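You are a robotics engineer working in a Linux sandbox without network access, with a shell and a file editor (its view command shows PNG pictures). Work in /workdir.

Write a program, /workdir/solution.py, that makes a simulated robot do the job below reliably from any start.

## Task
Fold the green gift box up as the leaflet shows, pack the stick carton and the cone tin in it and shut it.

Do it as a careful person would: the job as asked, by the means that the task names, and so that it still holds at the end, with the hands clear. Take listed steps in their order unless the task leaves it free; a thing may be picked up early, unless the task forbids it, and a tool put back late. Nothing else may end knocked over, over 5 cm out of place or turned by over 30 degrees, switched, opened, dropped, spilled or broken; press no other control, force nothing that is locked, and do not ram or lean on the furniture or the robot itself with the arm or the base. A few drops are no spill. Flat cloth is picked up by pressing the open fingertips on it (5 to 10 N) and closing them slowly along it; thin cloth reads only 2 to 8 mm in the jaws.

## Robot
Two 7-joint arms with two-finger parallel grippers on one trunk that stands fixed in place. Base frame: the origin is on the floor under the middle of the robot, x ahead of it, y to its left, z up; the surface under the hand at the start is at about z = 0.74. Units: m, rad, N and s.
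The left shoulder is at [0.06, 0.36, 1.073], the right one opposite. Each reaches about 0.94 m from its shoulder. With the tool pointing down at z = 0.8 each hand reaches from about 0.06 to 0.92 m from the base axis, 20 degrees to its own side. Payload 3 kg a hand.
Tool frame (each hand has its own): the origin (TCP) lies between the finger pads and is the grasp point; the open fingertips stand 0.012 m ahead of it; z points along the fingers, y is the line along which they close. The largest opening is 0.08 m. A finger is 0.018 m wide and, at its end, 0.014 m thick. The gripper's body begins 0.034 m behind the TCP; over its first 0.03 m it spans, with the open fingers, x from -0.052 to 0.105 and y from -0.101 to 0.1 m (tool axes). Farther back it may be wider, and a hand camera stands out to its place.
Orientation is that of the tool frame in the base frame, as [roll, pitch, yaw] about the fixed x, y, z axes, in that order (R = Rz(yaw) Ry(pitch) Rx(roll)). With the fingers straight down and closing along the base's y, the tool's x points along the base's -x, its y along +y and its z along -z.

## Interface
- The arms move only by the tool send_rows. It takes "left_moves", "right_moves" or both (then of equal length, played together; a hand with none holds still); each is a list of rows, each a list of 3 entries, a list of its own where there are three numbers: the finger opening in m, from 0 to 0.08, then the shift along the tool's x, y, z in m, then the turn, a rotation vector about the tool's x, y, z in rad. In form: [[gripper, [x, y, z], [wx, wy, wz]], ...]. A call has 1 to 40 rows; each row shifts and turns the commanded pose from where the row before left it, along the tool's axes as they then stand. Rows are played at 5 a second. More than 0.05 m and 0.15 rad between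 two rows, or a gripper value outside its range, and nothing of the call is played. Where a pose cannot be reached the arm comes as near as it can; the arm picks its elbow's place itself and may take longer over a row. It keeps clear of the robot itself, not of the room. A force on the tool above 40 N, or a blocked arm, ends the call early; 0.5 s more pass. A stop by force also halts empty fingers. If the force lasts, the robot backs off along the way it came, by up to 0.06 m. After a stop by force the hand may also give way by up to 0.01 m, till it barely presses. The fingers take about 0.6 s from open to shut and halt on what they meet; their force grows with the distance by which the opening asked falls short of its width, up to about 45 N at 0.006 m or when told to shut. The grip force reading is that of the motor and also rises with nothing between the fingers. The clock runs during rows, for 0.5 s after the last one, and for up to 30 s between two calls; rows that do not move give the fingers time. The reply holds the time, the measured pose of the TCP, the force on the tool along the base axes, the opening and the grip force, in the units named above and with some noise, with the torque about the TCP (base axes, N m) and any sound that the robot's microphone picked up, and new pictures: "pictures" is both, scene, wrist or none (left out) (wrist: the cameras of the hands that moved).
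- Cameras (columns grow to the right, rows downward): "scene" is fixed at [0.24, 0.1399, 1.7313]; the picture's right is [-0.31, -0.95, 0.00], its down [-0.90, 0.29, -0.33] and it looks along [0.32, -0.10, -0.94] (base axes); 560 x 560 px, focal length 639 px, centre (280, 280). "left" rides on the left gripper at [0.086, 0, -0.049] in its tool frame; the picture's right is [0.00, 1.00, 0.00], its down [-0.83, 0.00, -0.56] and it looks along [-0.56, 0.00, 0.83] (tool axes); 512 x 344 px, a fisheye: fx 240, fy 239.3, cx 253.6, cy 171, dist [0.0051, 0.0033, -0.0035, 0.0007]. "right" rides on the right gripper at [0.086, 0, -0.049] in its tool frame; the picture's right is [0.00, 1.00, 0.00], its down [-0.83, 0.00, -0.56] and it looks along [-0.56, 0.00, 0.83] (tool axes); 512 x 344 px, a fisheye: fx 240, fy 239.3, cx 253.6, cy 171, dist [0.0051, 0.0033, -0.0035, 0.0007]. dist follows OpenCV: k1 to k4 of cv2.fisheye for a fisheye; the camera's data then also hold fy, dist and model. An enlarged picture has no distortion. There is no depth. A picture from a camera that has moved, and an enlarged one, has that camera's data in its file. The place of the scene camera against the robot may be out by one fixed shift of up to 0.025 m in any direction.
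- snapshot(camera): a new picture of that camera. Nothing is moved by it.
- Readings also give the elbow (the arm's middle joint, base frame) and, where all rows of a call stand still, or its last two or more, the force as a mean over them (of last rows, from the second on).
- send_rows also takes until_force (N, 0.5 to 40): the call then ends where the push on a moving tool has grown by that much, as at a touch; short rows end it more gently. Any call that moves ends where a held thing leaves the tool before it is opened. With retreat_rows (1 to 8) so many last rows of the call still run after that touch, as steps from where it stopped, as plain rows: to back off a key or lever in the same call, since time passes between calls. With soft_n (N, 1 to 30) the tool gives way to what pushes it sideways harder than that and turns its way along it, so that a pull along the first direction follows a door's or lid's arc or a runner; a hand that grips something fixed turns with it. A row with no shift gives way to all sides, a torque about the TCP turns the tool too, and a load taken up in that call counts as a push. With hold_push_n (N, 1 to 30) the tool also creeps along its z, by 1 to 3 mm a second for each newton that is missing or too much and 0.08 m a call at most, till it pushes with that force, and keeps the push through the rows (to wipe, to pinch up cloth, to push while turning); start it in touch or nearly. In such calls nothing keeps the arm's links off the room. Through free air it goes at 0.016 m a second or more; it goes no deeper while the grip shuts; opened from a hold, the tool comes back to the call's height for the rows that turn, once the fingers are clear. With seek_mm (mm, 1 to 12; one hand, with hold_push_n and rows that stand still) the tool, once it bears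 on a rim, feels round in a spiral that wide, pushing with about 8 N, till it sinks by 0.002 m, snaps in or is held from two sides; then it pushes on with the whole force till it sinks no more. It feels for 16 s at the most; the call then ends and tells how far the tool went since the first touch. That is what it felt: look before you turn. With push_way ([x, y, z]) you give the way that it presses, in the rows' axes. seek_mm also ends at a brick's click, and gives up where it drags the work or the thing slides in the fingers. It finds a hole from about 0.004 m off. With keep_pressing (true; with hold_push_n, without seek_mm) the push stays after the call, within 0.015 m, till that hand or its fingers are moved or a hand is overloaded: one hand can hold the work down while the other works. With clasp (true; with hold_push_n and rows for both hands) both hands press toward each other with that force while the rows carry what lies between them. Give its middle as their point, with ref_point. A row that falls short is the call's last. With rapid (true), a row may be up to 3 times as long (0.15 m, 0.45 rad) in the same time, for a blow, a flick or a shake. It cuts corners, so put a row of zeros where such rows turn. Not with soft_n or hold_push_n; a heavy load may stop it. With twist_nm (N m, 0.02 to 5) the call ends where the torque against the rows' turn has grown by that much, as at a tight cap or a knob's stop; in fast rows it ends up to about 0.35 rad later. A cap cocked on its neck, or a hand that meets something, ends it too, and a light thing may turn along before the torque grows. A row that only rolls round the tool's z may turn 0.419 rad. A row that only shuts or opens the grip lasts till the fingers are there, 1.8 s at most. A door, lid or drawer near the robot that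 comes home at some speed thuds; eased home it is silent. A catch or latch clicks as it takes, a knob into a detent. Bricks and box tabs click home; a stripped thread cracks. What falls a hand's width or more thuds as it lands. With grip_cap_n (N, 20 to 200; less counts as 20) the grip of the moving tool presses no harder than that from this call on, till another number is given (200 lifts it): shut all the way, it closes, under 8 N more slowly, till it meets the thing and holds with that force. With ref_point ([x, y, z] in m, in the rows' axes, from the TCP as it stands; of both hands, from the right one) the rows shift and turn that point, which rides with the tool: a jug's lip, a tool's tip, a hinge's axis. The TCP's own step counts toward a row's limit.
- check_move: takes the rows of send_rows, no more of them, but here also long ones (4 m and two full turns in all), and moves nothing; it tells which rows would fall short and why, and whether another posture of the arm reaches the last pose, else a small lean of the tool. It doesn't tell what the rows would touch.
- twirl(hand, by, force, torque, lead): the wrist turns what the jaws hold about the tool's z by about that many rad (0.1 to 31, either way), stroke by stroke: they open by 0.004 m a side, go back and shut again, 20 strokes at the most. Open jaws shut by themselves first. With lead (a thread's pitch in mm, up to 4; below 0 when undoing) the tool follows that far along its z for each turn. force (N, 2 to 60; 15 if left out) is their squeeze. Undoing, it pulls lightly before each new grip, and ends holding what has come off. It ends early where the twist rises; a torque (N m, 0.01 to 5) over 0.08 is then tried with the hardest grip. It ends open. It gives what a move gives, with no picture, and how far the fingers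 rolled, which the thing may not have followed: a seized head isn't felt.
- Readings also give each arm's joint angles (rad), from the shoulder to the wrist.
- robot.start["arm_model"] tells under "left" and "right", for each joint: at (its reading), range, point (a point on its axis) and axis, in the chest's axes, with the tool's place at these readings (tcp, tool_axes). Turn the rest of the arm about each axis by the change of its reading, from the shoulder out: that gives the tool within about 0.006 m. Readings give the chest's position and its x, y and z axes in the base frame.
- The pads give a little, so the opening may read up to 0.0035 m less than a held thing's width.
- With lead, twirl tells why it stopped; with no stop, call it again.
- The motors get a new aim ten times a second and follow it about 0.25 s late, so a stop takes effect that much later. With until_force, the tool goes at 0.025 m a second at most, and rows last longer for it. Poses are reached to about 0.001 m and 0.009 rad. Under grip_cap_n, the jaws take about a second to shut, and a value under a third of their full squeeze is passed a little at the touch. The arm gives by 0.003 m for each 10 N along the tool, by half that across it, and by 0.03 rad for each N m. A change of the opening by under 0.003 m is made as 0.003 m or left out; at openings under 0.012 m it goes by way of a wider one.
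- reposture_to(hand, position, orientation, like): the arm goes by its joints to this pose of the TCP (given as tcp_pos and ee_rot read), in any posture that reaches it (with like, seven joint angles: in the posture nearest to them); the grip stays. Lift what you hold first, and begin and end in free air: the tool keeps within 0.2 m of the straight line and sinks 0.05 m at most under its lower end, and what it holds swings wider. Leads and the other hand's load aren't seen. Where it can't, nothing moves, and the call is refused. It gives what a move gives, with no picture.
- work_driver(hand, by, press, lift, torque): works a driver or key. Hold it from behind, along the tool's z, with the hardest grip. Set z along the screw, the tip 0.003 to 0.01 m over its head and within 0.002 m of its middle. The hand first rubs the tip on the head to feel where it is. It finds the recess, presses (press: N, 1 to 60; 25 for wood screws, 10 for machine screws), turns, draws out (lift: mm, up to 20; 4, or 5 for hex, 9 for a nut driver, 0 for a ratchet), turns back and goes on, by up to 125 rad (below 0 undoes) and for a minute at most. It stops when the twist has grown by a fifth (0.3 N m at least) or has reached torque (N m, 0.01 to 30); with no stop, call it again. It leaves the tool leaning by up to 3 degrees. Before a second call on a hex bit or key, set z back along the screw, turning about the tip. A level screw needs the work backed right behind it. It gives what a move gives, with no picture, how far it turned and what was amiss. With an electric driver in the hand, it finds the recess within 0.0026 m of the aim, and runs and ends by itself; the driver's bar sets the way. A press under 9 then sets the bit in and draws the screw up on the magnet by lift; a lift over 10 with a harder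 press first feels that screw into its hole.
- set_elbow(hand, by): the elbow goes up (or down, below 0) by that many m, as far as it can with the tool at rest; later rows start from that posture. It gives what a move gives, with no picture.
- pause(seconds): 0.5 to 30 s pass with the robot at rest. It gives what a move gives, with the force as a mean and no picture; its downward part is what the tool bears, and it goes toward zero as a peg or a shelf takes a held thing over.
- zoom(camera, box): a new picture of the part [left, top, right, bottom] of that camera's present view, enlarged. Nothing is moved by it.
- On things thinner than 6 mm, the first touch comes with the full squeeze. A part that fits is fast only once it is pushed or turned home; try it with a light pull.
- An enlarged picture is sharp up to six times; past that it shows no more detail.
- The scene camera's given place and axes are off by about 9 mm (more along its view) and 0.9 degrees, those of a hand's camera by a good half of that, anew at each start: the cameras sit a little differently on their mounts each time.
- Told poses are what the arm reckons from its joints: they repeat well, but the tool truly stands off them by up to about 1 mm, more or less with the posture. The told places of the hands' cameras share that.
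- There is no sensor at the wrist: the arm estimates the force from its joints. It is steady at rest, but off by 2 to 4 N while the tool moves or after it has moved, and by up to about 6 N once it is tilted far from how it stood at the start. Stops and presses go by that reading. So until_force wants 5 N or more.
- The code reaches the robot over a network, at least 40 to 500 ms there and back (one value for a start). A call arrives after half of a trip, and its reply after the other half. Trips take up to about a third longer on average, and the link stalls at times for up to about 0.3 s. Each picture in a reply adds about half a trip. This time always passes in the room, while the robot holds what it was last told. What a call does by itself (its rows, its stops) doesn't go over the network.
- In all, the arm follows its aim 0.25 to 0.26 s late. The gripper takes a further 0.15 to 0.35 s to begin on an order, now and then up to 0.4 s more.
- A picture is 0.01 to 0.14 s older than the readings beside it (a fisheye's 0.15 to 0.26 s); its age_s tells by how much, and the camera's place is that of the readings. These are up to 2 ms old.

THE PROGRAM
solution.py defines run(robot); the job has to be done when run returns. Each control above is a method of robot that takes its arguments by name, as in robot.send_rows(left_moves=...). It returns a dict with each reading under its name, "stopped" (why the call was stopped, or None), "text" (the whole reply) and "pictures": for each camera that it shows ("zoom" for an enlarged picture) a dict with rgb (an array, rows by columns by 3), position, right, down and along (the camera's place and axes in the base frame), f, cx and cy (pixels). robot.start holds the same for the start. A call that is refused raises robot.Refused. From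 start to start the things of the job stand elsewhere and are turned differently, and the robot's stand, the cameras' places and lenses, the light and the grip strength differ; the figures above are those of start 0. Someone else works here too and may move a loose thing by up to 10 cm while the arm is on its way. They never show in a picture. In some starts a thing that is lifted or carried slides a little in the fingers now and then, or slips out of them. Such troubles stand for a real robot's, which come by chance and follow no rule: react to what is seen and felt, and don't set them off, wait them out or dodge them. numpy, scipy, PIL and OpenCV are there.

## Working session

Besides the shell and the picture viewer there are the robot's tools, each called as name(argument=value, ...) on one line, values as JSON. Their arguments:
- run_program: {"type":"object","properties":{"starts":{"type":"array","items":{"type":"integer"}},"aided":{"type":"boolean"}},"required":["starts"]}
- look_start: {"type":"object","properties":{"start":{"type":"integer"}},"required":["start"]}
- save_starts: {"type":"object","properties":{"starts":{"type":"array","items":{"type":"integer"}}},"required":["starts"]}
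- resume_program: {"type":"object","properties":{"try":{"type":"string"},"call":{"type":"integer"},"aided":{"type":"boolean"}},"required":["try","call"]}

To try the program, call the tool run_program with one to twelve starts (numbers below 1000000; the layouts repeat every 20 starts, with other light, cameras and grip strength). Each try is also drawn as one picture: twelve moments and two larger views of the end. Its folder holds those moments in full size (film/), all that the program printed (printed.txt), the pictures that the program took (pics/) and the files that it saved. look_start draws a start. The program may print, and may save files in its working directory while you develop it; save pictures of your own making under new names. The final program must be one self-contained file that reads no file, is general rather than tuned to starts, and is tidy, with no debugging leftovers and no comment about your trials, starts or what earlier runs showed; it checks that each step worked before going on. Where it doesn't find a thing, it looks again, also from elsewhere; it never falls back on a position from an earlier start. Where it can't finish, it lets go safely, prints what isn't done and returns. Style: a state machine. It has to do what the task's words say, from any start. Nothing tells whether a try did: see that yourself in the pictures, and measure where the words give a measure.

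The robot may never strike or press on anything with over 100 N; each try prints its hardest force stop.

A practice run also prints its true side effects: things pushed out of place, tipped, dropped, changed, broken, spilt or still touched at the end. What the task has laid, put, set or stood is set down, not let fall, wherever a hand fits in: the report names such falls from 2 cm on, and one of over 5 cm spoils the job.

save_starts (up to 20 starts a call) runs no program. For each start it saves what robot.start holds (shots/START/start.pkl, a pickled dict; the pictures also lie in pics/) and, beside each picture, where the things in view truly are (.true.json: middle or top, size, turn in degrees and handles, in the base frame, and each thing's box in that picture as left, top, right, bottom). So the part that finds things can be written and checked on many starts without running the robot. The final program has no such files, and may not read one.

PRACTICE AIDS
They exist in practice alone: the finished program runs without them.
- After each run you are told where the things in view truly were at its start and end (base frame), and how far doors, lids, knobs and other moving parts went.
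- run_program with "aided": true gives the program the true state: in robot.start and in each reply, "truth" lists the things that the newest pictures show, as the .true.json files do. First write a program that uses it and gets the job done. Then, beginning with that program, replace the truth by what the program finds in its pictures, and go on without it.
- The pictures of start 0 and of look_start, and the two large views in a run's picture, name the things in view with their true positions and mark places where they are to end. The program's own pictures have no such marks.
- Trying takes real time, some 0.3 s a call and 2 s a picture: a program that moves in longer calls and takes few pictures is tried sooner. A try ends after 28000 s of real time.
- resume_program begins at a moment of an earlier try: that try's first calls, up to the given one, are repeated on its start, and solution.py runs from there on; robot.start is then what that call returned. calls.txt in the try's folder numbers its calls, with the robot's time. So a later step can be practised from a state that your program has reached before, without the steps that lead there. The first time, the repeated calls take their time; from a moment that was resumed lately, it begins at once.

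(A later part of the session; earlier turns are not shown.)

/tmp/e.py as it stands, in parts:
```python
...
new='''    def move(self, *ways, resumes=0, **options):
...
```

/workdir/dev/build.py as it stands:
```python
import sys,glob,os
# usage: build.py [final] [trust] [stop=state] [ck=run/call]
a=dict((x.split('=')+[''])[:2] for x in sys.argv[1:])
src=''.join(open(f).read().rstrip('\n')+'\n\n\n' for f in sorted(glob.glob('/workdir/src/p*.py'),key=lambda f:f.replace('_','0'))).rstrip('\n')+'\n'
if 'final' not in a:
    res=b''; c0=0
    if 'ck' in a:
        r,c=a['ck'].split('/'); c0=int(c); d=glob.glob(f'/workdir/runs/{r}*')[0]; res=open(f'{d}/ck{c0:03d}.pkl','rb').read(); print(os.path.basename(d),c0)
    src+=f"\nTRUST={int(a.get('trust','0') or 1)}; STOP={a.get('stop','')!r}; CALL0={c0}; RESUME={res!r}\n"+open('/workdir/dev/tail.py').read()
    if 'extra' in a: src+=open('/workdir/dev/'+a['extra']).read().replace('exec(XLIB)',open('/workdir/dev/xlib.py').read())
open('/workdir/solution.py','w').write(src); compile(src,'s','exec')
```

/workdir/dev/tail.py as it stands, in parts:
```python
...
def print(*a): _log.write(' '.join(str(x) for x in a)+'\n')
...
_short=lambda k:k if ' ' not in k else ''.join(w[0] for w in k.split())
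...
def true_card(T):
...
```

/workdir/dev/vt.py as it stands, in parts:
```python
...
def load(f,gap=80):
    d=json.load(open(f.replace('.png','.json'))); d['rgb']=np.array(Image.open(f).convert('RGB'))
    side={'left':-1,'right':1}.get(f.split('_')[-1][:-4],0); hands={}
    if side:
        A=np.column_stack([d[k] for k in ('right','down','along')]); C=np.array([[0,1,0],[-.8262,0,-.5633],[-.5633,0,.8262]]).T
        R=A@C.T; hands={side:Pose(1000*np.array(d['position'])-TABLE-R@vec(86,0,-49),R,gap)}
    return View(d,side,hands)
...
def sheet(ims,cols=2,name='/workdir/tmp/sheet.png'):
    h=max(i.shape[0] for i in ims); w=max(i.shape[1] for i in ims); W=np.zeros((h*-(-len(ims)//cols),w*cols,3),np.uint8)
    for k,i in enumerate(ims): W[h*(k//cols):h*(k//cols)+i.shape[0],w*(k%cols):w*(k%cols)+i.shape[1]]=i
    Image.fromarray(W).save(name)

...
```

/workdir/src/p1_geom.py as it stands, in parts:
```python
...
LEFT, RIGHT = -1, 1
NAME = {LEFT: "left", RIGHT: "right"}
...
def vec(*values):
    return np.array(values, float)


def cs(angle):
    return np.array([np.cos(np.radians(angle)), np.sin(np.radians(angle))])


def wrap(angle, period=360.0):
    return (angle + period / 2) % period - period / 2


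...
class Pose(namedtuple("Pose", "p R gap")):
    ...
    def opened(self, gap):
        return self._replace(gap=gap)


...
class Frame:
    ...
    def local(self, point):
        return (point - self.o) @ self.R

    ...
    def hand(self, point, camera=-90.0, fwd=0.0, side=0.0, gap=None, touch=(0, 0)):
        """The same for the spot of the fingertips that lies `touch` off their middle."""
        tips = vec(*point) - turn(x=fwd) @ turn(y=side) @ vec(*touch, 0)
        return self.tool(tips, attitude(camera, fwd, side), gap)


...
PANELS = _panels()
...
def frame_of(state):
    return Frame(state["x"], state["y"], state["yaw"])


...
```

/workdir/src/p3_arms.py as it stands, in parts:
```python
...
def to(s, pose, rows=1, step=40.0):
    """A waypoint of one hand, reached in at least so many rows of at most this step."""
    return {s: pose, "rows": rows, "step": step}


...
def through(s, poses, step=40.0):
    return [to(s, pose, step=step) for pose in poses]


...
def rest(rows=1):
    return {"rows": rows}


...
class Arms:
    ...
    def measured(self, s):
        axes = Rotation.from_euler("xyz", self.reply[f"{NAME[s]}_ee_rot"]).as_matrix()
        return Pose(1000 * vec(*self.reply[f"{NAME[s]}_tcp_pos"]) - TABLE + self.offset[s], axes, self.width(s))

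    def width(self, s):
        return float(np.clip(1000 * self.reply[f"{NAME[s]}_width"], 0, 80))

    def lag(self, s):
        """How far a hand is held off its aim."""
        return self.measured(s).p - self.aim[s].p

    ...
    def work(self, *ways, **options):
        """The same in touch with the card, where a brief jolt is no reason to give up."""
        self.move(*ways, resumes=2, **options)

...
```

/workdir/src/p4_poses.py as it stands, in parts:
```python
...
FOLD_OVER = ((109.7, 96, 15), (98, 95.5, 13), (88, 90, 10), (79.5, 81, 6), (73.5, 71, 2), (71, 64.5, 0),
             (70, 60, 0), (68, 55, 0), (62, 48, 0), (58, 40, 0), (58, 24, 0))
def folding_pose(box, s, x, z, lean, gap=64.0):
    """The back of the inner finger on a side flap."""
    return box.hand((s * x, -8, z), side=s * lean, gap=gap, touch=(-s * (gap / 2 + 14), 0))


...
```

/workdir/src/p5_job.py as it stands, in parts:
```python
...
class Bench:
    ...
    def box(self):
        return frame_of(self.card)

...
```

View /workdir/runs/087_start4/film.png

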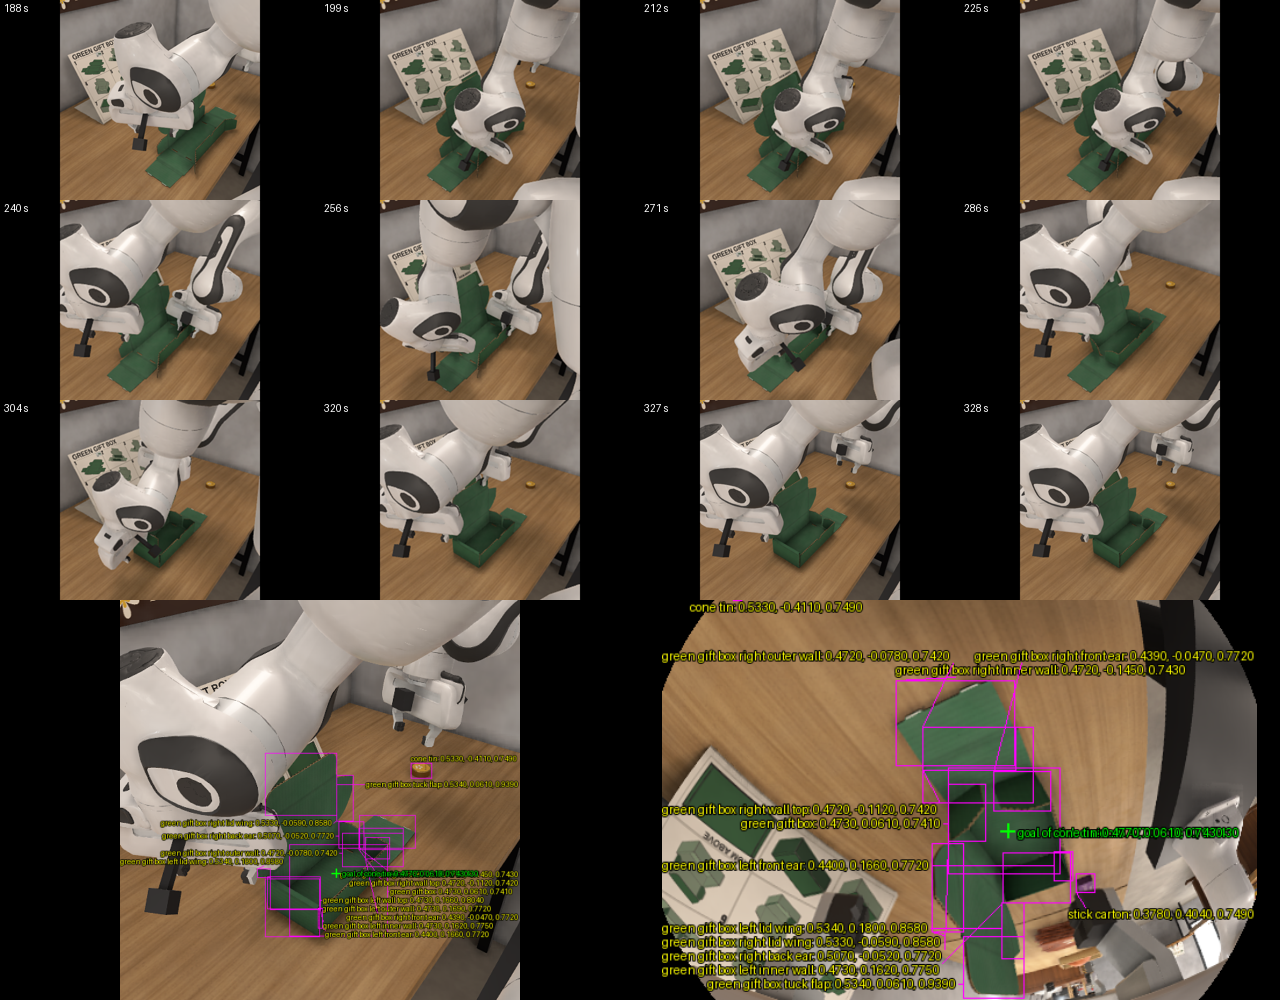

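```bash
cd /workdir; grep -l "click" runs/*/log.txt runs/*/printed.txt 2>/dev/null; for f in $(grep -l "click" runs/*/log.txt runs/*/printed.txt 2>/dev/null | head -4); do echo == $f; grep -B7 -A3 "click" $f | cut -c1-330 | head -40; done
```

```text
runs/062_start3/log.txt
runs/066_start3/log.txt
runs/068_start3/log.txt
== runs/062_start3/log.txt
      bw=88.3 fw=84.2 lfe=89.6 liw=103.5 low=90.0 lwt=76.8 lid=2.2 rbe=71.1 rfe=75.6 | box [-0.   0.2] dyaw 0.0 z 0.741 tilt 0
[lean] t=334.1 l: e=[ 0.5 -0.1  0.2] a=1.3 F=[-0.1 -0.1  4.4] w=9.7 r: e=[1.  0.4 2.8] a=0.6 F=[0.6 2.7 5.1] w=2.7 ey=-0.26
      bw=88.3 fw=84.2 lfe=89.5 liw=109.2 low=89.9 lwt=70.9 lid=2.2 rbe=71.1 rfe=75.6 | box [-1.   0.4] dyaw -0.2 z 0.741 tilt 0
[lean0] t=336.1 l: e=[ 0.1  1.  -0.3] a=0.2 F=[0.8 0.6 2. ] w=9.0 r: e=[0.9 0.4 2.8] a=0.6 F=[0.5 2.7 5.1] w=2.7 ey=-0.26
      bw=88.4 fw=84.2 lfe=89.5 liw=102.7 low=89.8 lwt=77.7 lid=2.0 rbe=71.1 rfe=75.6 | box [-1.   0.2] dyaw 0.0 z 0.742 tilt 0
[loose] t=338.1 l: e=[-0.3  0.3 -0.7] a=0.2 F=[ 0.5  0.2 -0.9] w=13.3 r: e=[1.  0.1 2.8] a=0.6 F=[0.5 2.5 4.2] w=2.7 ey=-0.26
      bw=88.5 fw=84.2 lfe=89.5 liw=101.8 low=89.6 lwt=77.3 lid=1.9 rbe=71.1 rfe=75.6 | box [-0.6  0.2] dyaw -0.1 z 0.742 tilt 0
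NOTE heard: click, click
[palm] t=340.6 l: e=[ 1.  -0.3  4.5] a=0.7 F=[-4.4  0.6 11.9] w=13.3 r: e=[ 0.8 -0.1  2.8] a=0.6 F=[0.4 1.6 5.4] w=2.7 ey=-0.26
      bw=88.6 fw=87.6 lfe=89.8 liw=98.0 low=90.3 lwt=81.2 lid=1.8 rbe=71.1 rfe=75.6 | box [-0.2  0.2] dyaw 0.0 z 0.741 tilt 0
[open] t=342.8 l: e=[-0.2  0.6 -1.2] a=0.2 F=[ 1.1  0.6 -2. ] w=49.9 r: e=[ 1.  -0.1  2.8] a=0.6 F=[ 1.5 -0.8  6.2] w=2.7 ey=-0.26
== runs/066_start3/log.txt
      bw=88.7 fw=87.7 lwt=88.1 lid=1.7 rbe=89.8 rfe=89.8 riw=43.9 row=90.2 rwt=99.2 | box [1.  0.4] dyaw 0.2 z 0.741 tilt 0
[20] t=396.1 l: e=[ 0.6 -0.8  4.3] a=0.5 F=[0.  0.1 3.3] w=2.7 r: e=[ 1.3  0.2 -0.4] a=0.4 F=[-0.4  2.4  0.1] w=22.6 ey=-0.20
      bw=88.8 fw=87.7 lwt=88.1 lid=1.7 rbe=89.4 rfe=89.4 riw=64.1 row=89.0 rwt=97.0 | box [2.2 0.7] dyaw 0.6 z 0.742 tilt 0
[shut] t=398.8 l: e=[ 0.5 -0.3  4.1] a=0.5 F=[-0.5  1.1  5.3] w=2.7 r: e=[ 1.9 -2.1  1.8] a=0.4 F=[-1.5 -2.8  4. ] w=9.0 ey=-0.21
      bw=89.2 fw=87.5 lwt=88.0 lid=2.0 rbe=89.8 rfe=89.8 riw=107.9 row=90.3 rwt=72.2 | box [1.  2.3] dyaw -0.1 z 0.741 tilt 0
[loose] t=400.9 l: e=[ 0.5 -0.2  4.1] a=0.5 F=[-0.6  0.8  5.6] w=2.7 r: e=[ 1.3 -0.2 -0.2] a=0.4 F=[0.1 1.7 0.3] w=13.3 ey=-0.21
      bw=89.2 fw=87.5 lwt=88.0 lid=1.9 rbe=89.5 rfe=89.5 riw=100.7 row=89.6 rwt=78.5 | box [1.  2.3] dyaw -0.1 z 0.741 tilt 0
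NOTE heard: click, click
[palm] t=403.3 l: e=[ 0.2 -0.3  4.1] a=0.5 F=[-0.5  0.9  5.1] w=2.7 r: e=[1.3 0.7 4.6] a=0.6 F=[-5.6 -1.1 12.1] w=13.3 ey=-0.20
      bw=89.4 fw=89.1 lwt=88.0 lid=1.8 rbe=89.7 rfe=89.7 riw=98.3 row=90.2 rwt=81.0 | box [1.  2.3] dyaw -0.1 z 0.741 tilt 0
[palm2] t=405.4 l: e=[ 0.1 -0.3  4. ] a=0.4 F=[-0.6  1.2  4.9] w=2.7 r: e=[1.5 0.9 7.9] a=0.7 F=[-5.7 -2.1 20. ] w=13.7 ey=-0.20
== runs/068_start3/log.txt
      bw=88.8 fw=87.8 lwt=87.9 rbe=89.7 rfe=89.8 riw=44.3 row=90.2 rwt=99.1 | box [ 1.2 -3.3] dyaw 0.1 z 0.741 tilt 0
[20] t=395.5 l: e=[ 0.1 -1.2  3.9] a=0.5 F=[ 3.1 -1.8  6.2] w=2.7 r: e=[1.3 0.  0.4] a=0.3 F=[0.  1.8 0.5] w=22.2 ey=-0.20
      bw=88.9 fw=87.8 lwt=87.9 rbe=89.4 rfe=89.4 riw=66.2 row=89.1 rwt=95.4 | box [ 2.5 -2.7] dyaw 0.4 z 0.742 tilt 0
[shut] t=397.5 l: e=[ 0.2 -0.4  3.8] a=0.5 F=[1.9 1.9 6. ] w=2.7 r: e=[ 1.4 -2.4  1.9] a=0.4 F=[-3.9 -4.1  5.2] w=9.0 ey=-0.20
      bw=88.9 fw=87.3 lwt=87.9 rbe=89.8 rfe=89.9 riw=108.8 row=90.3 rwt=71.3 | box [ 1.  -1.4] dyaw -0.2 z 0.741 tilt 0
[loose] t=399.6 l: e=[ 0.2 -0.4  3.8] a=0.4 F=[1.5 1.  5.8] w=2.7 r: e=[ 1.1 -0.4 -0.1] a=0.2 F=[ 0.2  0.9 -0.5] w=13.3 ey=-0.20
      bw=88.9 fw=87.4 lwt=87.9 rbe=89.5 rfe=89.5 riw=100.4 row=89.6 rwt=78.8 | box [ 1.  -1.3] dyaw 0.1 z 0.742 tilt 0
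NOTE heard: click, click
[palm] t=402.0 l: e=[ 0.  -0.4  3.8] a=0.4 F=[1.6 1.5 5.8] w=2.7 r: e=[1.  0.5 4.7] a=0.6 F=[-4.5 -1.4 10.8] w=13.3 ey=-0.20
      bw=89.0 fw=89.0 lwt=87.9 rbe=90.0 rfe=90.0 riw=97.8 row=90.4 rwt=81.5 | box [ 1.  -1.3] dyaw 0.1 z 0.741 tilt 0
[palm2] t=404.1 l: e=[-0.2 -0.4  3.8] a=0.4 F=[1.2 1.6 5.8] w=2.7 r: e=[1.2 0.7 7.7] a=0.7 F=[-6.6 -1.4 20.5] w=13.7 ey=-0.20
```

```bash
cd /workdir; grep -n "click\|def lock\|def side" dev/s*.py | head; cat dev/xlib.py; cat dev/y1.py | head -40
```

```text
dev/s4.py:11:def side_arc(B,s,x0,z):
dev/s4.py:17:def side(b,B,h):
dev/s6.py:10:def side2(b,B,h):
dev/s7.py:1:def lock(b,B,h,deep=10):
dev/s7.py:11:def side3(b,B,h):
dev/s7.py:23:def side_pose(B,s,x,z,ln,turn,N,y=0):
def tell(job,tag,s=None,cam=None):
    spy=job.arms.robot; spy.T={}; spy.snapshot(camera=cam or 'scene'); t=true_card(spy.T); a=job.arms; B=job.box
    o=f'[{tag}] {spy.t:.0f}s '+' '.join(f"{NAME[h][0]}: e{a.lag(h)@B.R} F{(vec(*a.reply[NAME[h]+'_force'])@B.R).round()} w{a.width(h):.1f}" for h in ([s] if s else NAME))
    o+=' | '+' '.join(f'{_short(k)}={v:.1f}' for k,v in t.items() if k in PANELS and abs(v)>1.5)
    if 'x' in t: o+=f" box {B.local(frame_of(t).o)[:2]} {wrap(t['yaw']-B.yaw):.1f}"
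    print(o); return t
def run(robot):
    job=Job(robot)
    try: experiment(job,job.arms)
    except Exception: print(traceback.format_exc()[-700:])
exec(XLIB)
def experiment(job,arms):
    job.card.update(x=478.0,y=59.7,yaw=-89.6); box=job.box; s=LEFT
    A=lambda x,z,gap: box.hand((s*x,-8,z),gap=gap)
    arms.aim={**arms.aim,LEFT:A(103,24,0),RIGHT:arms.measured(RIGHT).opened(0)}
    tell(job,'pinched',s)
    arms.work(to(s,A(104,24,13)),rest(4)); tell(job,'loose',s)
    arms.work(to(s,A(104,14,13),6),rest(2)); tell(job,'14',s)
    arms.work(to(s,A(104,10,13),4),rest(2)); tell(job,'10',s)
    for x in (102,100,104,106,108):
        arms.work(to(s,A(x,11,13),3),rest(2)); tell(job,f'x{x}',s)
        if 'click' in arms.heard: break
```

```bash
cd /workdir; sed -n 1,60p dev/s7.py; grep -A8 "palm\]" runs/068_start3/log.txt | cut -c1-220; sed -n 1,40p runs/062_start3/log.txt | cut -c1-200 | tail -24
```

```text
def lock(b,B,h,deep=10):
    s=SG[h]
    def M(tag,ks): rep(b,b.go(ks,pictures='wrist'),tag,B)
    G=lambda z,g,x=105,ln=0: H(B,(s*x,-8,z),-90,0,s*ln,g=g)
    M('20',[{h:G(24,35,100)},{h:(None,),'n':2},{h:G(24,20,101)},{h:(None,),'n':2}])
    M('shut',[{h:G(24,0,103)},{h:(None,),'n':4}])
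    M('loose',[{h:G(24,13,104)},{h:(None,),'n':4}])
    M('palm',[{h:G(14,13,104),'n':6},{h:(None,)}])
    M('palm2',[{h:G(deep,13,104),'n':4},{h:(None,)}])
    M('open',[{h:G(20,50)},{h:(None,),'n':3},{h:G(90,50)}])
def side3(b,B,h):
    s=SG[h]; P=lambda x,z,ln=0: SP(B,s,x,z,ln); o='left' if s>0 else 'right'; T=lambda r,roll=0,up=0: tuck_pose(B,o,90,r,0,roll,up)
    def M(tag,ks): rep(b,b.go(ks,pictures='wrist'),tag,B)
    M('edge',[{h:P(250,90)},{h:P(245,15),o:T(203,3,2)},{h:P(242,2),'n':3},{h:P(236,2)},{h:P(231.5,2),'n':4},{h:(None,)}])
    M('down',[{h:P(230,2),o:T(203),'n':4},{o:T(199.5),'n':2},{o:(None,)}])
    arc=side_arc(B,s,108.2,0)
    def A(a): return arc(a,ip(a,[5,35,70],[4.5,5,1]),ip(a,[35,70],[9,12]),ip(a,[5,20,50,90],[0,20,20,15]))
    for S in ([5,6,7.5,9,11,13,16,19,22,26,30,34,38],[43,49,56,63,70,77,84,89]): M(f'side {S[-1]}',[{h:A(a)} for a in S+S[-1:]])
    for S in (OVER2[:6],OVER2[6:],[(70,55,0),(62,50,0),(58,40,0)],[(58,28,0),(58,24,0)]):
        M(f'over {S[-1]}',[{h:P(*k),'step':0.006} for k in S+S[-1:]])
def let_tuck(b,B,h):
    b.go([{h:tuck_pose(B,h,90,203),'n':2},{h:(None,None,0.08)},{h:(None,),'n':3},{h:tuck_pose(B,h,90,260)}])
def side_pose(B,s,x,z,ln,turn,N,y=0):
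    R=Ry(s*ln)@Rz(-90+s*turn)@np.diag([1.,-1.,-1.]); N=V(s*N[0],0,N[1])
    t=V(s*x,y,z)+9*np.sign(N@R[:,0])*R[:,0]*(abs(N@R[:,0])>1e-6)+14*np.sign(N@R[:,1])*R[:,1]*(abs(N@R[:,1])>1e-6); t[1]=y
    return (B.p(*(t-12*R[:,2])),B.R@R,0.0)
OVER3=[(109.7,96,15),(98,95.5,13),(88,90,10),(79.5,81,6),(73.5,71,2),(71,64.5,0),(70,60,0),(68,55,0),(62,48,0),(58,40,0),(58,24,0)]
def raise_side(b,B,h):
    s=SG[h]; o='left' if s>0 else 'right'; T=lambda r,roll=0,up=0: tuck_pose(B,o,90,r,0,roll,up)
    P=lambda x,z,ln: side_pose(B,s,x,z,ln,90,(1,0))
    def M(tag,ks): rep(b,b.go(ks,pictures='wrist'),tag,B)
    def A(a,roll=0):
        pre,sl,ln=ip(a,[0,14],[0,1.2]),ip(a,[0,24,45,89],[36,35,32,30]),ip(a,[0,24,40,65,89],[30,35,44,38,16])
        hx,hz=216.4*V(*cs(roll)); a+=roll; c,sn=cs(a); f=min(ln,90-a); L=126.3-pre
        return side_pose(B,s,hx-108.2+L*c+1.5*sn-sl*cs(f)[1],hz+1.5+L*sn-1.5*c-sl*cs(f)[0],ln,ip(a,[56,86],[90,0]),(sn,-c) if a>50 else (1,0),ip(a,[56,86],[0,-8]))
    M('edge',[{h:P(260,100,20)},{h:P(250,30,30),o:T(203,8.5,1)},{h:P(230,18,30),'n':2},{h:A(0,8.5),'n':3},{h:(None,)}])
    M('down',[{h:A(24*t,8.5*(1-t)),o:T(203,8.5*(1-t),1-t)} for t in np.linspace(0.1,1,10)]+[{o:T(199.5),'n':2},{o:(None,)}])
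    for S in ([27,30,34,39,44,50],[56,61,66,71,76,81,86,89]): M(f'side {S[-1]}',[{h:A(a)} for a in S+S[-1:]])
    M('opened',[{h:SP(B,s,*OVER3[0],g=g)} for g in np.linspace(8,GS,8)]+[{h:(None,),'n':2}])
def fold_over(b,B,h):
    s=SG[h]; P=lambda x,z,ln=0: SP(B,s,x,z,ln)
    def M(tag,ks): rep(b,b.go(ks,pictures='wrist'),tag,B)
    for S in (OVER3[1:3],OVER3[3:6],OVER3[6:8],OVER3[8:]):
        M(f'over {S[-1]}',[{h:P(*k),'step':0.006} for k in S+S[-1:]])
[palm] t=402.0 l: e=[ 0.  -0.4  3.8] a=0.4 F=[1.6 1.5 5.8] w=2.7 r: e=[1.  0.5 4.7] a=0.6 F=[-4.5 -1.4 10.8] w=13.3 ey=-0.20
      bw=89.0 fw=89.0 lwt=87.9 rbe=90.0 rfe=90.0 riw=97.8 row=90.4 rwt=81.5 | box [ 1.  -1.3] dyaw 0.1 z 0.741 tilt 0
[palm2] t=404.1 l: e=[-0.2 -0.4  3.8] a=0.4 F=[1.2 1.6 5.8] w=2.7 r: e=[1.2 0.7 7.7] a=0.7 F=[-6.6 -1.4 20.5] w=13.7 ey=-0.20
      bw=89.2 fw=89.1 lwt=87.9 rbe=89.8 rfe=89.8 riw=90.5 row=90.3 rwt=89.2 | box [ 1.  -1.3] dyaw 0.1 z 0.741 tilt 0
[open] t=406.3 l: e=[ 0.2 -0.4  3.8] a=0.3 F=[-0.4  2.4  6.2] w=2.7 r: e=[ 1.3 -0.5 -0.9] a=0.2 F=[-0.5  1.6  0.4] w=49.5 ey=-0.23
      bw=89.3 fw=89.2 lwt=87.8 rbe=89.5 rfe=89.5 riw=90.1 row=89.5 rwt=89.3 | box [ 1.  -1.3] dyaw 0.1 z 0.742 tilt 0
   J l el [0.17 0.32 1.38] [ 0.1  0.1  0.4  2.3  0.1  0.7 -1.2] r el [ 0.18 -0.23  1.35] [ 0.9  0.3 -0.3  2.3  0.2  0.5  0.5]
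[done] t=409.6 l: e=[-0.3 -0.3  0.6] a=0.3 F=[ 0.6 -0.9 -1.3] w=80.0 r: e=[ 1.4 -0.4 -1.3] a=0.1 F=[-0.6  1.3  0.1] w=49.5 ey=-0.23
      bw=89.3 fw=89.2 lwt=87.8 rbe=89.5 rfe=89.5 riw=90.1 row=89.5 rwt=89.3 | box [ 1.  -1.3] dyaw 0.1 z 0.741 tilt 0
[35] t=323.4 l: e=[ 0.   0.1 -0.9] a=0.3 F=[ 0.4 -1.6  1.1] w=35.5 r: e=[0.9 0.6 2.9] a=0.5 F=[1.1 3.3 5. ] w=2.7 ey=-0.26
      bw=88.3 fw=84.2 lfe=89.3 liw=63.2 low=88.7 lwt=91.2 lid=2.0 rbe=71.2 rfe=75.7 | box [-1.4 -0.4] dyaw -0.3 z 0.742 tilt 0
[20] t=325.3 l: e=[ 0.1  0.2 -0.9] a=0.4 F=[-2.  -1.8 -0.7] w=21.1 r: e=[0.9 0.7 2.9] a=0.6 F=[1.  3.1 5. ] w=2.7 ey=-0.26
      bw=88.4 fw=84.2 lfe=89.3 liw=74.6 low=89.0 lwt=89.4 lid=1.9 rbe=71.2 rfe=75.7 | box [-1.4  0. ] dyaw -0.5 z 0.742 tilt 0
[shut] t=327.3 l: e=[0.3 1.7 0.2] a=0.1 F=[0.5 1.8 1.5] w=9.0 r: e=[ 1.2 -0.7  2.8] a=0.6 F=[ 1.8 -0.6  5.5] w=2.7 ey=-0.26
      bw=88.0 fw=84.2 lfe=89.6 liw=105.6 low=90.0 lwt=74.6 lid=2.7 rbe=71.1 rfe=75.6 | box [0.4 0.8] dyaw 0.1 z 0.741 tilt 0
[loose] t=330.0 l: e=[0.2 1.8 0.2] a=0.1 F=[ 2.3 -0.9 -1. ] w=17.2 r: e=[ 1.2 -0.4  2.8] a=0.6 F=[ 1.6 -0.4  6.6] w=2.7 ey=-0.26
      bw=88.2 fw=84.2 lfe=89.5 liw=103.5 low=89.7 lwt=75.6 lid=2.4 rbe=71.1 rfe=75.6 | box [-0.   0.4] dyaw -0.2 z 0.741 tilt 0
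[shut] t=332.0 l: e=[ 0.   0.9 -0.2] a=0.1 F=[1.7 1.5 2.1] w=9.4 r: e=[ 1.2 -0.4  2.8] a=0.6 F=[ 1.6 -0.1  5.7] w=2.7 ey=-0.26
      bw=88.3 fw=84.2 lfe=89.6 liw=103.5 low=90.0 lwt=76.8 lid=2.2 rbe=71.1 rfe=75.6 | box [-0.   0.2] dyaw 0.0 z 0.741 tilt 0
[lean] t=334.1 l: e=[ 0.5 -0.1  0.2] a=1.3 F=[-0.1 -0.1  4.4] w=9.7 r: e=[1.  0.4 2.8] a=0.6 F=[0.6 2.7 5.1] w=2.7 ey=-0.26
      bw=88.3 fw=84.2 lfe=89.5 liw=109.2 low=89.9 lwt=70.9 lid=2.2 rbe=71.1 rfe=75.6 | box [-1.   0.4] dyaw -0.2 z 0.741 tilt 0
[lean0] t=336.1 l: e=[ 0.1  1.  -0.3] a=0.2 F=[0.8 0.6 2. ] w=9.0 r: e=[0.9 0.4 2.8] a=0.6 F=[0.5 2.7 5.1] w=2.7 ey=-0.26
      bw=88.4 fw=84.2 lfe=89.5 liw=102.7 low=89.8 lwt=77.7 lid=2.0 rbe=71.1 rfe=75.6 | box [-1.   0.2] dyaw 0.0 z 0.742 tilt 0
[loose] t=338.1 l: e=[-0.3  0.3 -0.7] a=0.2 F=[ 0.5  0.2 -0.9] w=13.3 r: e=[1.  0.1 2.8] a=0.6 F=[0.5 2.5 4.2] w=2.7 ey=-0.26
      bw=88.5 fw=84.2 lfe=89.5 liw=101.8 low=89.6 lwt=77.3 lid=1.9 rbe=71.1 rfe=75.6 | box [-0.6  0.2] dyaw -0.1 z 0.742 tilt 0
NOTE heard: click, click
[palm] t=340.6 l: e=[ 1.  -0.3  4.5] a=0.7 F=[-4.4  0.6 11.9] w=13.3 r: e=[ 0.8 -0.1  2.8] a=0.6 F=[0.4 1.6 5.4] w=2.7 ey=-0.26
      bw=88.6 fw=87.6 lfe=89.8 liw=98.0 low=90.3 lwt=81.2 lid=1.8 rbe=71.1 rfe=75.6 | box [-0.2  0.2] dyaw 0.0 z 0.741 tilt 0
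[open] t=342.8 l: e=[-0.2  0.6 -1.2] a=0.2 F=[ 1.1  0.6 -2. ] w=49.9 r: e=[ 1.  -0.1  2.8] a=0.6 F=[ 1.5 -0.8  6.2] w=2.7 ey=-0.26
      bw=88.8 fw=87.9 lfe=89.5 liw=97.8 low=89.6 lwt=81.4 rbe=71.1 rfe=75.6 | box [-0.2  0.4] dyaw -0.2 z 0.742 tilt 0
```

```bash
cd /workdir; sed -n '131,137p' runs/087_start4/calls.txt | cut -c1-150; python3 - <<'EOF'
import pickle
for n in (126,130,143):
    d=pickle.load(open(f'runs/087_start4/look{n}.pkl','rb')); print({k:round(float(v),1) for k,v in d['prior'].items() if isinstance(k,str)}); print('   ',{k:round(float(v),1) for k,v in d['truth'].items()})
EOF
cat > dev/y3.py <<'EOF'
exec(XLIB)
def tell2(job,tag,s):
    spy=job.arms.robot; spy.T={}; spy.snapshot(camera='right'); spy.snapshot(camera='left'); T=dict(spy.T); spy.snapshot(camera='scene'); t=true_card(spy.T); a=job.arms; B=job.box
    o=f'[{tag}] {spy.t:.0f}s '+' '.join(f"{NAME[h][0]}: e{a.lag(h)@B.R} F{(vec(*a.reply[NAME[h]+'_force'])@B.R).round()} w{a.width(h):.1f}" for h in [s])
    o+=' | '+' '.join(f'{_short(k)}={v:.1f}' for k,v in t.items() if k in PANELS and abs(v)>1.5)
    if 'x' in t: o+=f" box {B.local(frame_of(t).o)[:2]} {wrap(t['yaw']-B.yaw):.1f}"
    try:
        o1,o2,o3=(t[f'{NAME[s]} {k}'] for k in ('outer','top','inner')); p=vec(108.2,1.5)+61.2*cs(o1)+6.7*cs(o1+o2)+62*cs(o1+o2+o3); o+=f' tab {p}'
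    except KeyError: pass
    print(o)
def experiment(job,arms):
    job.card.update(x=477.3,y=61.0,yaw=-90.8); box=job.box; s=LEFT
    A=lambda x,z,gap: box.hand((s*x,-8,z),gap=gap)
    arms.aim={**arms.aim,LEFT:folding_pose(box,s,*FOLD_OVER[0]),RIGHT:arms.measured(RIGHT).opened(0)}
    tell2(job,'up',s)
    arms.work(*through(s, (folding_pose(box, s, *spot) for spot in FOLD_OVER[1:]), step=6), rest(2)); tell2(job,'over',s)
    arms.work(to(s, A(100, 24, 35)), rest(2), to(s, A(101, 24, 20)), rest(3)); tell2(job,'20',s)
    arms.work(to(s, A(103, 24, 0)), rest(4)); tell2(job,'pinched',s)
    arms.work(to(s,A(104,24,13)),rest(4)); tell2(job,'loose',s)
    arms.work(to(s,A(104,14,13),6),rest(2)); tell2(job,'14',s)
    arms.work(to(s,A(104,10,13),4),rest(2)); tell2(job,'10',s)
    for x in (106,108,110):
        if 'click' in arms.heard: break
        arms.work(to(s,A(x,12,13),3),rest(2)); tell2(job,f'x{x}',s)
EOF
python3 dev/build.py extra=y3.py
```

```text
131 290.1 s send_rows
132 298.6 s send_rows
133 304.0 s send_rows
134 308.6 s send_rows
135 311.5 s send_rows
136 316.1 s send_rows
137 318.0 s send_rows
{'x': 479.2, 'y': 60.2, 'yaw': -89.9, 'back': 75.8, 'front': 88.1, 'left front ear': 87.0, 'right front ear': 66.5, 'lid': 0.7, 'left back ear': 73.0, 'right back ear': 69.1}
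    {'left wing': 0.0, 'right wing': 0.2, 'left inner': 0.4, 'right inner': -0.0, 'left top': -0.5, 'right top': -0.0, 'left back ear': 72.5, 'right back ear': 70.6, 'left front ear': 81.9, 'right front ear': 82.5, 'left outer': 0.2, 'right outer': 0.2, 'x': 478.0, 'y': 60.7, 'yaw': -90.0}
{'x': 477.4, 'y': 59.7, 'yaw': -90.3, 'back': 89.5, 'front': 88.2, 'left front ear': 72.8, 'right front ear': 67.3, 'lid': 0.5, 'left back ear': 71.7, 'right back ear': 69.3}
    {'tuck': -0.0, 'lid': 0.7, 'right wing': 0.2, 'left wing': 0.0, 'back': 89.4, 'right back ear': 70.6, 'right front ear': 82.5, 'front': 87.7, 'left inner': 0.4, 'left top': -0.5, 'right outer': 0.2, 'left front ear': 81.8, 'x': 477.7, 'y': 61.5, 'yaw': -90.4}
{'x': 477.3, 'y': 61.0, 'yaw': -90.8, 'back': 89.5, 'front': 89.0, 'left front ear': 89.5, 'right front ear': 67.6, 'lid': 0.0, 'left back ear': 89.5, 'right back ear': 69.1, 'left outer': 89.5, 'left top': 88.5, 'left inner': 91.0}
    {'left wing': 0.0, 'right wing': 0.1, 'left top': 69.6, 'right inner': 0.7, 'right top': 1.1, 'left outer': 89.8, 'right back ear': 70.5, 'right front ear': 82.3, 'left inner': 108.7, 'left front ear': 89.5, 'left back ear': 89.5, 'right outer': 0.5, 'x': 473.0, 'y': 61.0, 'yaw': -90.0}
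```

resume_program(try="087_start4", call=133, aided=true)

```text
start 4: the program ran to its end; ended at 325 s after 39 calls; force stops 0; side effects: gift mailer flap is still touched; gift mailer left back ear is still touched; picture: runs/088_start4/film.png
truly, at the start (base frame, m): green gift box middle [0.448, -0.044, 0.741], turned -95.0 degrees; stick carton middle [0.468, 0.299, 0.749], turned -74.0 degrees; green gift box inside top [0.452, -0.044, 0.743], turned -95.0 degrees; cone tin middle [0.533, -0.411, 0.749], turned -62.0 degrees; green gift box left back ear middle [0.545, 0.078, 0.741], turned to 0.0 degrees (shut 90.0, open 0.0); green gift box left lid wing middle [0.631, 0.061, 0.741], turned to 0.0 degrees (shut 90.0, open 0.0); green gift box left wall top middle [0.463, 0.128, 0.741], turned to 0.0 degrees (shut 90.0, open 0.0); green gift box left inner wall middle [0.465, 0.161, 0.741], turned to 0.0 degrees (shut 90.0, open 0.0); green gift box left outer wall middle [0.46, 0.094, 0.741], turned to 0.0 degrees (shut 90.0, open 0.0); green gift box right back ear middle [0.523, -0.181, 0.742], turned to -0.0 degrees (shut 90.0, open 0.0); green gift box back wall middle [0.535, -0.051, 0.741], turned to 0.0 degrees (shut 90.0, open 0.0); green gift box lid middle [0.62, -0.058, 0.742], turned to -0.0 degrees (shut 90.0, open 0.0); green gift box right inner wall middle [0.431, -0.249, 0.741], turned to 0.0 degrees (shut 90.0, open 0.0); green gift box right wall top middle [0.434, -0.216, 0.741], turned to 0.0 degrees (shut 90.0, open 0.0); green gift box right outer wall middle [0.437, -0.183, 0.741], turned to -0.0 degrees (shut 90.0, open 0.0); green gift box right lid wing middle [0.611, -0.177, 0.742], turned to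 0.0 degrees (shut 90.0, open 0.0)
truly, at the end (base frame, m): green gift box middle [0.469, 0.066, 0.742], turned -90.0 degrees; green gift box inside top [0.473, 0.066, 0.743], turned -90.0 degrees; cone tin middle [0.533, -0.411, 0.749], turned -62.0 degrees; green gift box left front ear middle [0.437, 0.174, 0.772], turned to 81.9 degrees (shut 90.0, open 0.0); green gift box left back ear middle [0.504, 0.174, 0.773], turned to 81.4 degrees (shut 90.0, open 0.0); green gift box left outer wall middle [0.47, 0.205, 0.742], turned to 0.5 degrees (shut 90.0, open 0.0); green gift box tuck flap middle [0.536, 0.065, 0.939], turned to 2.9 degrees (shut 90.0, open 0.0); green gift box left wall top middle [0.47, 0.238, 0.742], turned to -0.4 degrees (shut 90.0, open 0.0); green gift box left inner wall middle [0.47, 0.272, 0.742], turned to 0.4 degrees (shut 90.0, open 0.0); green gift box left lid wing middle [0.535, 0.185, 0.858], turned to 0.0 degrees (shut 90.0, open 0.0); green gift box lid middle [0.534, 0.065, 0.857], turned to 2.8 degrees (shut 90.0, open 0.0); green gift box right lid wing middle [0.533, -0.054, 0.858], turned to 0.1 degrees (shut 90.0, open 0.0); green gift box back wall middle [0.529, 0.065, 0.772], turned to 84.7 degrees (shut 90.0, open 0.0); green gift box front wall middle [0.411, 0.066, 0.772], turned to 87.4 degrees (shut 90.0, open 0.0); green gift box right back ear middle [0.504, -0.048, 0.773], turned to 70.4 degrees (shut 90.0, open 0.0); green gift box right front ear middle [0.436, -0.043, 0.772], turned to 82.2 degrees (shut 90.0, open 0.0)
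truly, parts that move: green gift box left back ear turns from 90 (shut) to 0 (open) degrees: 0 at the start, -6.5 to 95.7 on the way, 81.4 at the end; green gift box left lid wing turns from 90 (shut) to 0 (open) degrees: 0 at the start, 0 to 0 on the way, 0 at the end; green gift box left wall top turns from 90 (shut) to 0 (open) degrees: 0 at the start, -0.5 to 0 on the way, -0.4 at the end; green gift box left inner wall turns from 90 (shut) to 0 (open) degrees: 0 at the start, 0 to 0.4 on the way, 0.4 at the end; green gift box left outer wall turns from 90 (shut) to 0 (open) degrees: 0 at the start, 0 to 0.5 on the way, 0.5 at the end; green gift box right back ear turns from 90 (shut) to 0 (open) degrees: -0 at the start, -6.5 to 70.7 on the way, 70.4 at the end; green gift box back wall turns from 90 (shut) to 0 (open) degrees: 0 at the start, 0 to 89.5 on the way, 84.7 at the end; green gift box lid turns from 90 (shut) to 0 (open) degrees: -0 at the start, -0 to 2.8 on the way, 2.8 at the end
```

```bash
cd /workdir; cat runs/088_start4/log.txt | cut -c1-300
```

```text
[up] 304s l: e[-1.4 -0.4  0.2] F[0. 0. 2.] w63.9 | tuck=3.1 lbe=72.4 lfe=81.7 lid=2.2 back=85.0 front=87.7 rbe=70.4 box [-4.3 -8.1] 0.4 tab [238.1   2.6]
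[over] 309s l: e[-1.9 -0.9  0.1] F[1. 1. 2.] w63.9 | lfe=81.6 lbe=72.4 tuck=3.0 front=87.7 back=84.9 lid=2.4 rbe=70.4 rfe=82.2 box [-4.3 -8. ] 0.5 tab [238.1   2.6]
[20] 311s l: e[-1.  -0.6 -0.5] F[0. 0. 2.] w20.1 | lfe=88.7 lbe=88.8 tuck=3.0 front=87.7 back=84.9 lid=2.4 rbe=70.4 rfe=82.2 box [-4.3 -8.1] 0.4 tab [238.1   2.6]
[pinched] 313s l: e[-1.4 -0.7 -0.3] F[-0. -1.  3.] w2.6 | lfe=95.5 lbe=95.7 tuck=2.9 front=87.6 back=84.8 lid=2.6 rbe=70.4 rfe=82.2 box [-4.3 -8.1] 0.4 tab [238.1   2.6]
[loose] 314s l: e[-1.9 -0.8 -0.3] F[1. 0. 2.] w13.6 | lfe=87.9 lbe=88.1 tuck=2.9 front=87.4 back=84.6 lid=2.8 rbe=70.4 rfe=82.2 box [-4.3 -8.1] 0.4 tab [238.1   2.6]
[14] 317s l: e[-2.2 -0.4 -0.2] F[-1.  1.  2.] w13.6 | lfe=87.9 lbe=88.0 tuck=2.9 front=87.4 back=84.7 lid=2.8 rbe=70.4 rfe=82.2 box [-4.3 -8.1] 0.4 tab [238.1   2.6]
[10] 319s l: e[-2.1 -0.9 -0.1] F[-1. -0.  2.] w13.6 | lfe=87.7 lbe=87.9 tuck=2.9 front=87.4 back=84.7 lid=2.8 rbe=70.4 rfe=82.2 box [-4.3 -8.1] 0.4 tab [238.1   2.6]
[x106] 321s l: e[-2.  -0.4 -0.2] F[-0.  0.  1.] w13.6 | lfe=85.9 lbe=86.0 tuck=2.9 lid=2.8 front=87.4 back=84.7 rbe=70.4 rfe=82.2 box [-4.6 -8.1] 0.4 tab [238.1   2.6]
[x108] 322s l: e[-1.  -0.4 -0.4] F[-1.  1.  1.] w13.6 | lfe=84.4 lbe=84.5 tuck=2.9 lid=2.8 back=84.7 front=87.4 rbe=70.4 rfe=82.2 box [-4.6 -8.1] 0.4 tab [238.1   2.6]
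[x110] 324s l: e[-2.  -0.5 -0.4] F[1. 0. 0.] w13.6 | lfe=81.9 lbe=81.4 tuck=2.9 lid=2.8 back=84.7 front=87.4 rbe=70.4 rfe=82.2 box [-4.6 -8.1] 0.4 tab [238.1   2.6]
```

```bash
cd /workdir; grep -h "look" runs/084_start4/log.txt runs/082_start4/log.txt | cut -c1-170 | tail -32; python3 - <<'EOF'
import pickle,glob
for r in ('084_start4','087_start4'):
  for f in sorted(glob.glob(f'runs/{r}/look*.pkl')):
    d=pickle.load(open(f,'rb'))
    if d['state'] in('back','shift','left ears','left side'): print(f[5:],{k:round(float(d['prior'].get(k,0)),1) for k in('back','front','lid')},{k:round(float(v),1) for k,v in d['truth'].items() if k in('back','front','lid')})
EOF
```

```text
  look #39 68s ag 0.96 at [392.1 -25.6 -90.3] cpu 0.2 err [-0.2 -0.5] -0.1 
  look #48 85s ag 0.94 at [392.  -27.  -90.6] cpu 0.8 err [0.4 0.6] -0.3 pitch=16/16
  look #51 87s ag 0.89 at [391.2 -26.1 -90.1] cpu 0.2 err [-0.4 -0.2] 0.2 
  look #54 91s ag 0.94 at [391.2 -26.9 -90.6] cpu 0.2 err [ 0.5 -0.4] 0.1 
  look #67 136s ag 0.95 at [390.9 -26.4 -90.6] cpu 1.8 err [ 0.  -0.5] 0.1 front=93/94
  look #73 147s ag 0.97 at [391.4 -27.  -90.9] cpu 0.2 err [0.4 0.4] -0.3 
  look #77 151s ag 0.97 at [391.4 -26.5 -91.2] cpu 0.2 err [0.5 0.1] -0.3 
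  look #87 188s ag 0.85 at [385.4 -27.3 -92.2] cpu 1.7 err [ 0.7 -0.6] -0.1 back=nan/84
  look #89 188s ag 0.85 at [385.8 -26.9 -92.3] cpu 0.4 err [ 0.2 -0.2] -0.2 
  look #95 202s ag 0.92 at [480.   59.2 -89.9] cpu 0.1 err [ 0.7 -0.6] -0.2 
  look #25 44s ag 0.97 at [448.4 -44.1 -94.8] cpu 0.2 err [-0.1  0. ] -0.2 
  look #30 53s ag 0.94 at [ 419.1   -9.1 -100. ] cpu 1.4 err [ 0.2 -0.2] -0.1 
  look #35 63s ag 0.98 at [419.5  -9.2 -99.9] cpu 0.3 err [0.1 0.1] -0.1 
  look #40 71s ag 0.95 at [413.8  -8.2 -99.2] cpu 1.5 err [-0.5 -0.3] -0.1 
  look #44 79s ag 0.98 at [413.6  -8.4 -99.2] cpu 0.2 err [-0.3 -0.5] -0.1 
  look #49 88s ag 0.98 at [390.3 -19.7 -91. ] cpu 0.2 err [0.7 0.4] 0.0 
  look #54 97s ag 0.96 at [389.2 -19.  -91.1] cpu 0.4 err [-0.  -0.6] -0.0 
  look #57 101s ag 0.95 at [387.3 -19.7 -90.7] cpu 0.1 err [ 0.7 -1.9] 0.3 
  look #65 116s ag 0.94 at [387.4 -19.8 -91. ] cpu 0.6 err [0.6 0.4] 0.0 pitch=16/16
  look #68 118s ag 0.89 at [387.1 -18.9 -90.8] cpu 0.3 err [-0.3  0.1] 0.2 
  look #71 122s ag 0.90 at [386.1 -19.8 -90.6] cpu 0.2 err [ 0.  -0.7] 0.5 
  look #86 176s ag 0.96 at [394.7 -19.4 -91.1] cpu 1.1 err [0.  0.1] 0.3 front=84/84
  look #92 187s ag 0.97 at [394.4 -20.1 -91.3] cpu 0.2 err [0.6 0.1] 0.1 
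  look #96 191s ag 0.98 at [395.2 -19.4 -91.8] cpu 0.3 err [-0.4  0.4] -0.1 
  look #107 229s ag 0.91 at [388.8 -20.1 -93. ] cpu 1.4 err [ 0.2 -0.5] -0.1 back=nan/85
  look #109 229s ag 0.90 at [388.8 -19.8 -93. ] cpu 0.4 err [-0.2 -0.6] -0.1 
  look #115 242s ag 0.92 at [479.6  59.1 -90.1] cpu 0.2 err [ 0.9 -0.2] -0.1 front=88/84
  look #126 273s ag 0.93 at [479.4  60.1 -89.7] cpu 2.8 err [ 0.2 -0.9] 0.0 rfe=74/67 rbe=68/67
  look #130 282s ag 0.93 at [479.7  61.4 -89.2] cpu 0.1 err [-0.4  0.5] 0.2 front=88/85 rfe=74/67
  look #140 311s ag 0.95 at [480.2  59.9 -89.6] cpu 3.0 err [0.4 0.2] -0.1 lfe=72/67 lbe=69/68 rfe=74/67
  look #144 322s ag 0.96 at [478.   59.7 -89.6] cpu 0.2 err [-0.2 -1.3] -0.0 lfe=72/67 rfe=74/66
  look #157 362s ag 0.78 at [474.1  59.2 -89.6] cpu 0.4 err [0.5 0.7] -0.4 lfe=79/89 lbe=81/90 lo=47/89 lt=35/88 li=67/91 rfe=74/65
084_start4/look073.pkl {'back': 0.0, 'front': 94.0, 'lid': 0.0} {'lid': -0.7, 'front': 93.1, 'back': 0.3}
084_start4/look077.pkl {'back': 14.7, 'front': 92.5, 'lid': 0.0} {'lid': -0.7, 'front': 93.0, 'back': 15.2}
084_start4/look087.pkl {'back': 85.0, 'front': 95.2, 'lid': 0.0} {}
084_start4/look089.pkl {'back': 84.2, 'front': 92.9, 'lid': 0.6} {}
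084_start4/look095.pkl {'back': 84.2, 'front': 92.7, 'lid': 0.7} {'front': 88.4, 'back': 81.8, 'lid': 0.1}
087_start4/look089.pkl {'back': 84.2, 'front': 92.9, 'lid': 0.6} {}
087_start4/look095.pkl {'back': 84.4, 'front': 92.8, 'lid': 0.4} {'front': 88.4, 'back': 80.8, 'lid': 0.1}
087_start4/look109.pkl {'back': 80.9, 'front': 88.8, 'lid': 0.3} {}
087_start4/look113.pkl {'back': 76.2, 'front': 87.6, 'lid': -0.2} {'front': 88.0, 'back': 75.9, 'lid': 0.1}
087_start4/look126.pkl {'back': 75.8, 'front': 88.1, 'lid': 0.7} {}
087_start4/look130.pkl {'back': 89.5, 'front': 88.2, 'lid': 0.5} {'lid': 0.7, 'back': 89.4, 'front': 87.7}
087_start4/look143.pkl {'back': 89.5, 'front': 89.0, 'lid': 0.0} {}
```

```bash
cd /workdir; ls runs/088_start4 runs/088_start4/film; sed -n '86,134p' runs/088_start4/calls.txt | awk '{printf "%s:%s ",$1,$2}'; echo; sed -n '86,134p' runs/087_start4/calls.txt | awk '{printf "%s:%s ",$1,$2}'
```

```text
runs/088_start4:
calls.txt
film
film.png
log.txt
moves.txt
pics
printed.txt
solution.py

runs/088_start4/film:
00_188s.png
01_212s.png
02_225s.png
03_256s.png
04_286s.png
05_304s.png
06_309s.png
07_313s.png
08_317s.png
09_321s.png
10_323s.png
11_325s.png
86:188.3 87:188.4 88:188.4 89:188.5 90:191.9 91:193.7 92:195.0 93:198.6 94:199.9 95:200.0 96:201.5 97:203.4 98:212.0 99:212.9 100:215.8 101:224.7 102:226.4 103:228.4 104:230.1 105:233.2 106:234.6 107:236.0 108:236.1 109:236.2 110:240.3 111:242.3 112:243.6 113:243.7 114:245.2 115:247.3 116:255.8 117:256.8 118:260.5 119:269.1 120:270.6 121:272.6 122:274.6 123:277.8 124:279.1 125:279.2 126:279.2 127:284.2 128:286.3 129:288.5 130:288.5 131:290.1 132:298.6 133:304.0 134:304.1 
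86:188.3 87:188.4 88:188.4 89:188.5 90:191.9 91:193.7 92:195.0 93:198.6 94:199.9 95:200.0 96:201.5 97:203.4 98:212.0 99:212.9 100:215.8 101:224.7 102:226.4 103:228.4 104:230.1 105:233.2 106:234.6 107:236.0 108:236.1 109:236.2 110:240.3 111:242.3 112:243.6 113:243.7 114:245.2 115:247.3 116:255.8 117:256.8 118:260.5 119:269.1 120:270.6 121:272.6 122:274.6 123:277.8 124:279.1 125:279.2 126:279.2 127:284.2 128:286.3 129:288.5 130:288.5 131:290.1 132:298.6 133:304.0 134:308.6 
```

```bash
cd /workdir; ls runs/087_start4/film; python3 -c "
from PIL import Image
a=[Image.open(f).convert('RGB') for f in ('runs/087_start4/film/07_286s.png','runs/088_start4/film/04_286s.png','runs/087_start4/film/08_304s.png','runs/088_start4/film/05_304s.png')]
w,h=a[0].size; print(w,h); s=Image.new('RGB',(2*w,2*h))
for i,x in enumerate(a): s.paste(x,(i%2*w,i//2*h))
s.save('tmp/sheet.png')
import numpy as np
print(np.abs(np.asarray(a[0]).astype(int)-np.asarray(a[1])).mean())
"
```

```text
00_188s.png
01_199s.png
02_212s.png
03_225s.png
04_240s.png
05_256s.png
06_271s.png
07_286s.png
08_304s.png
09_320s.png
10_327s.png
11_328s.png
640 400
1.4322916666666666e-05
```

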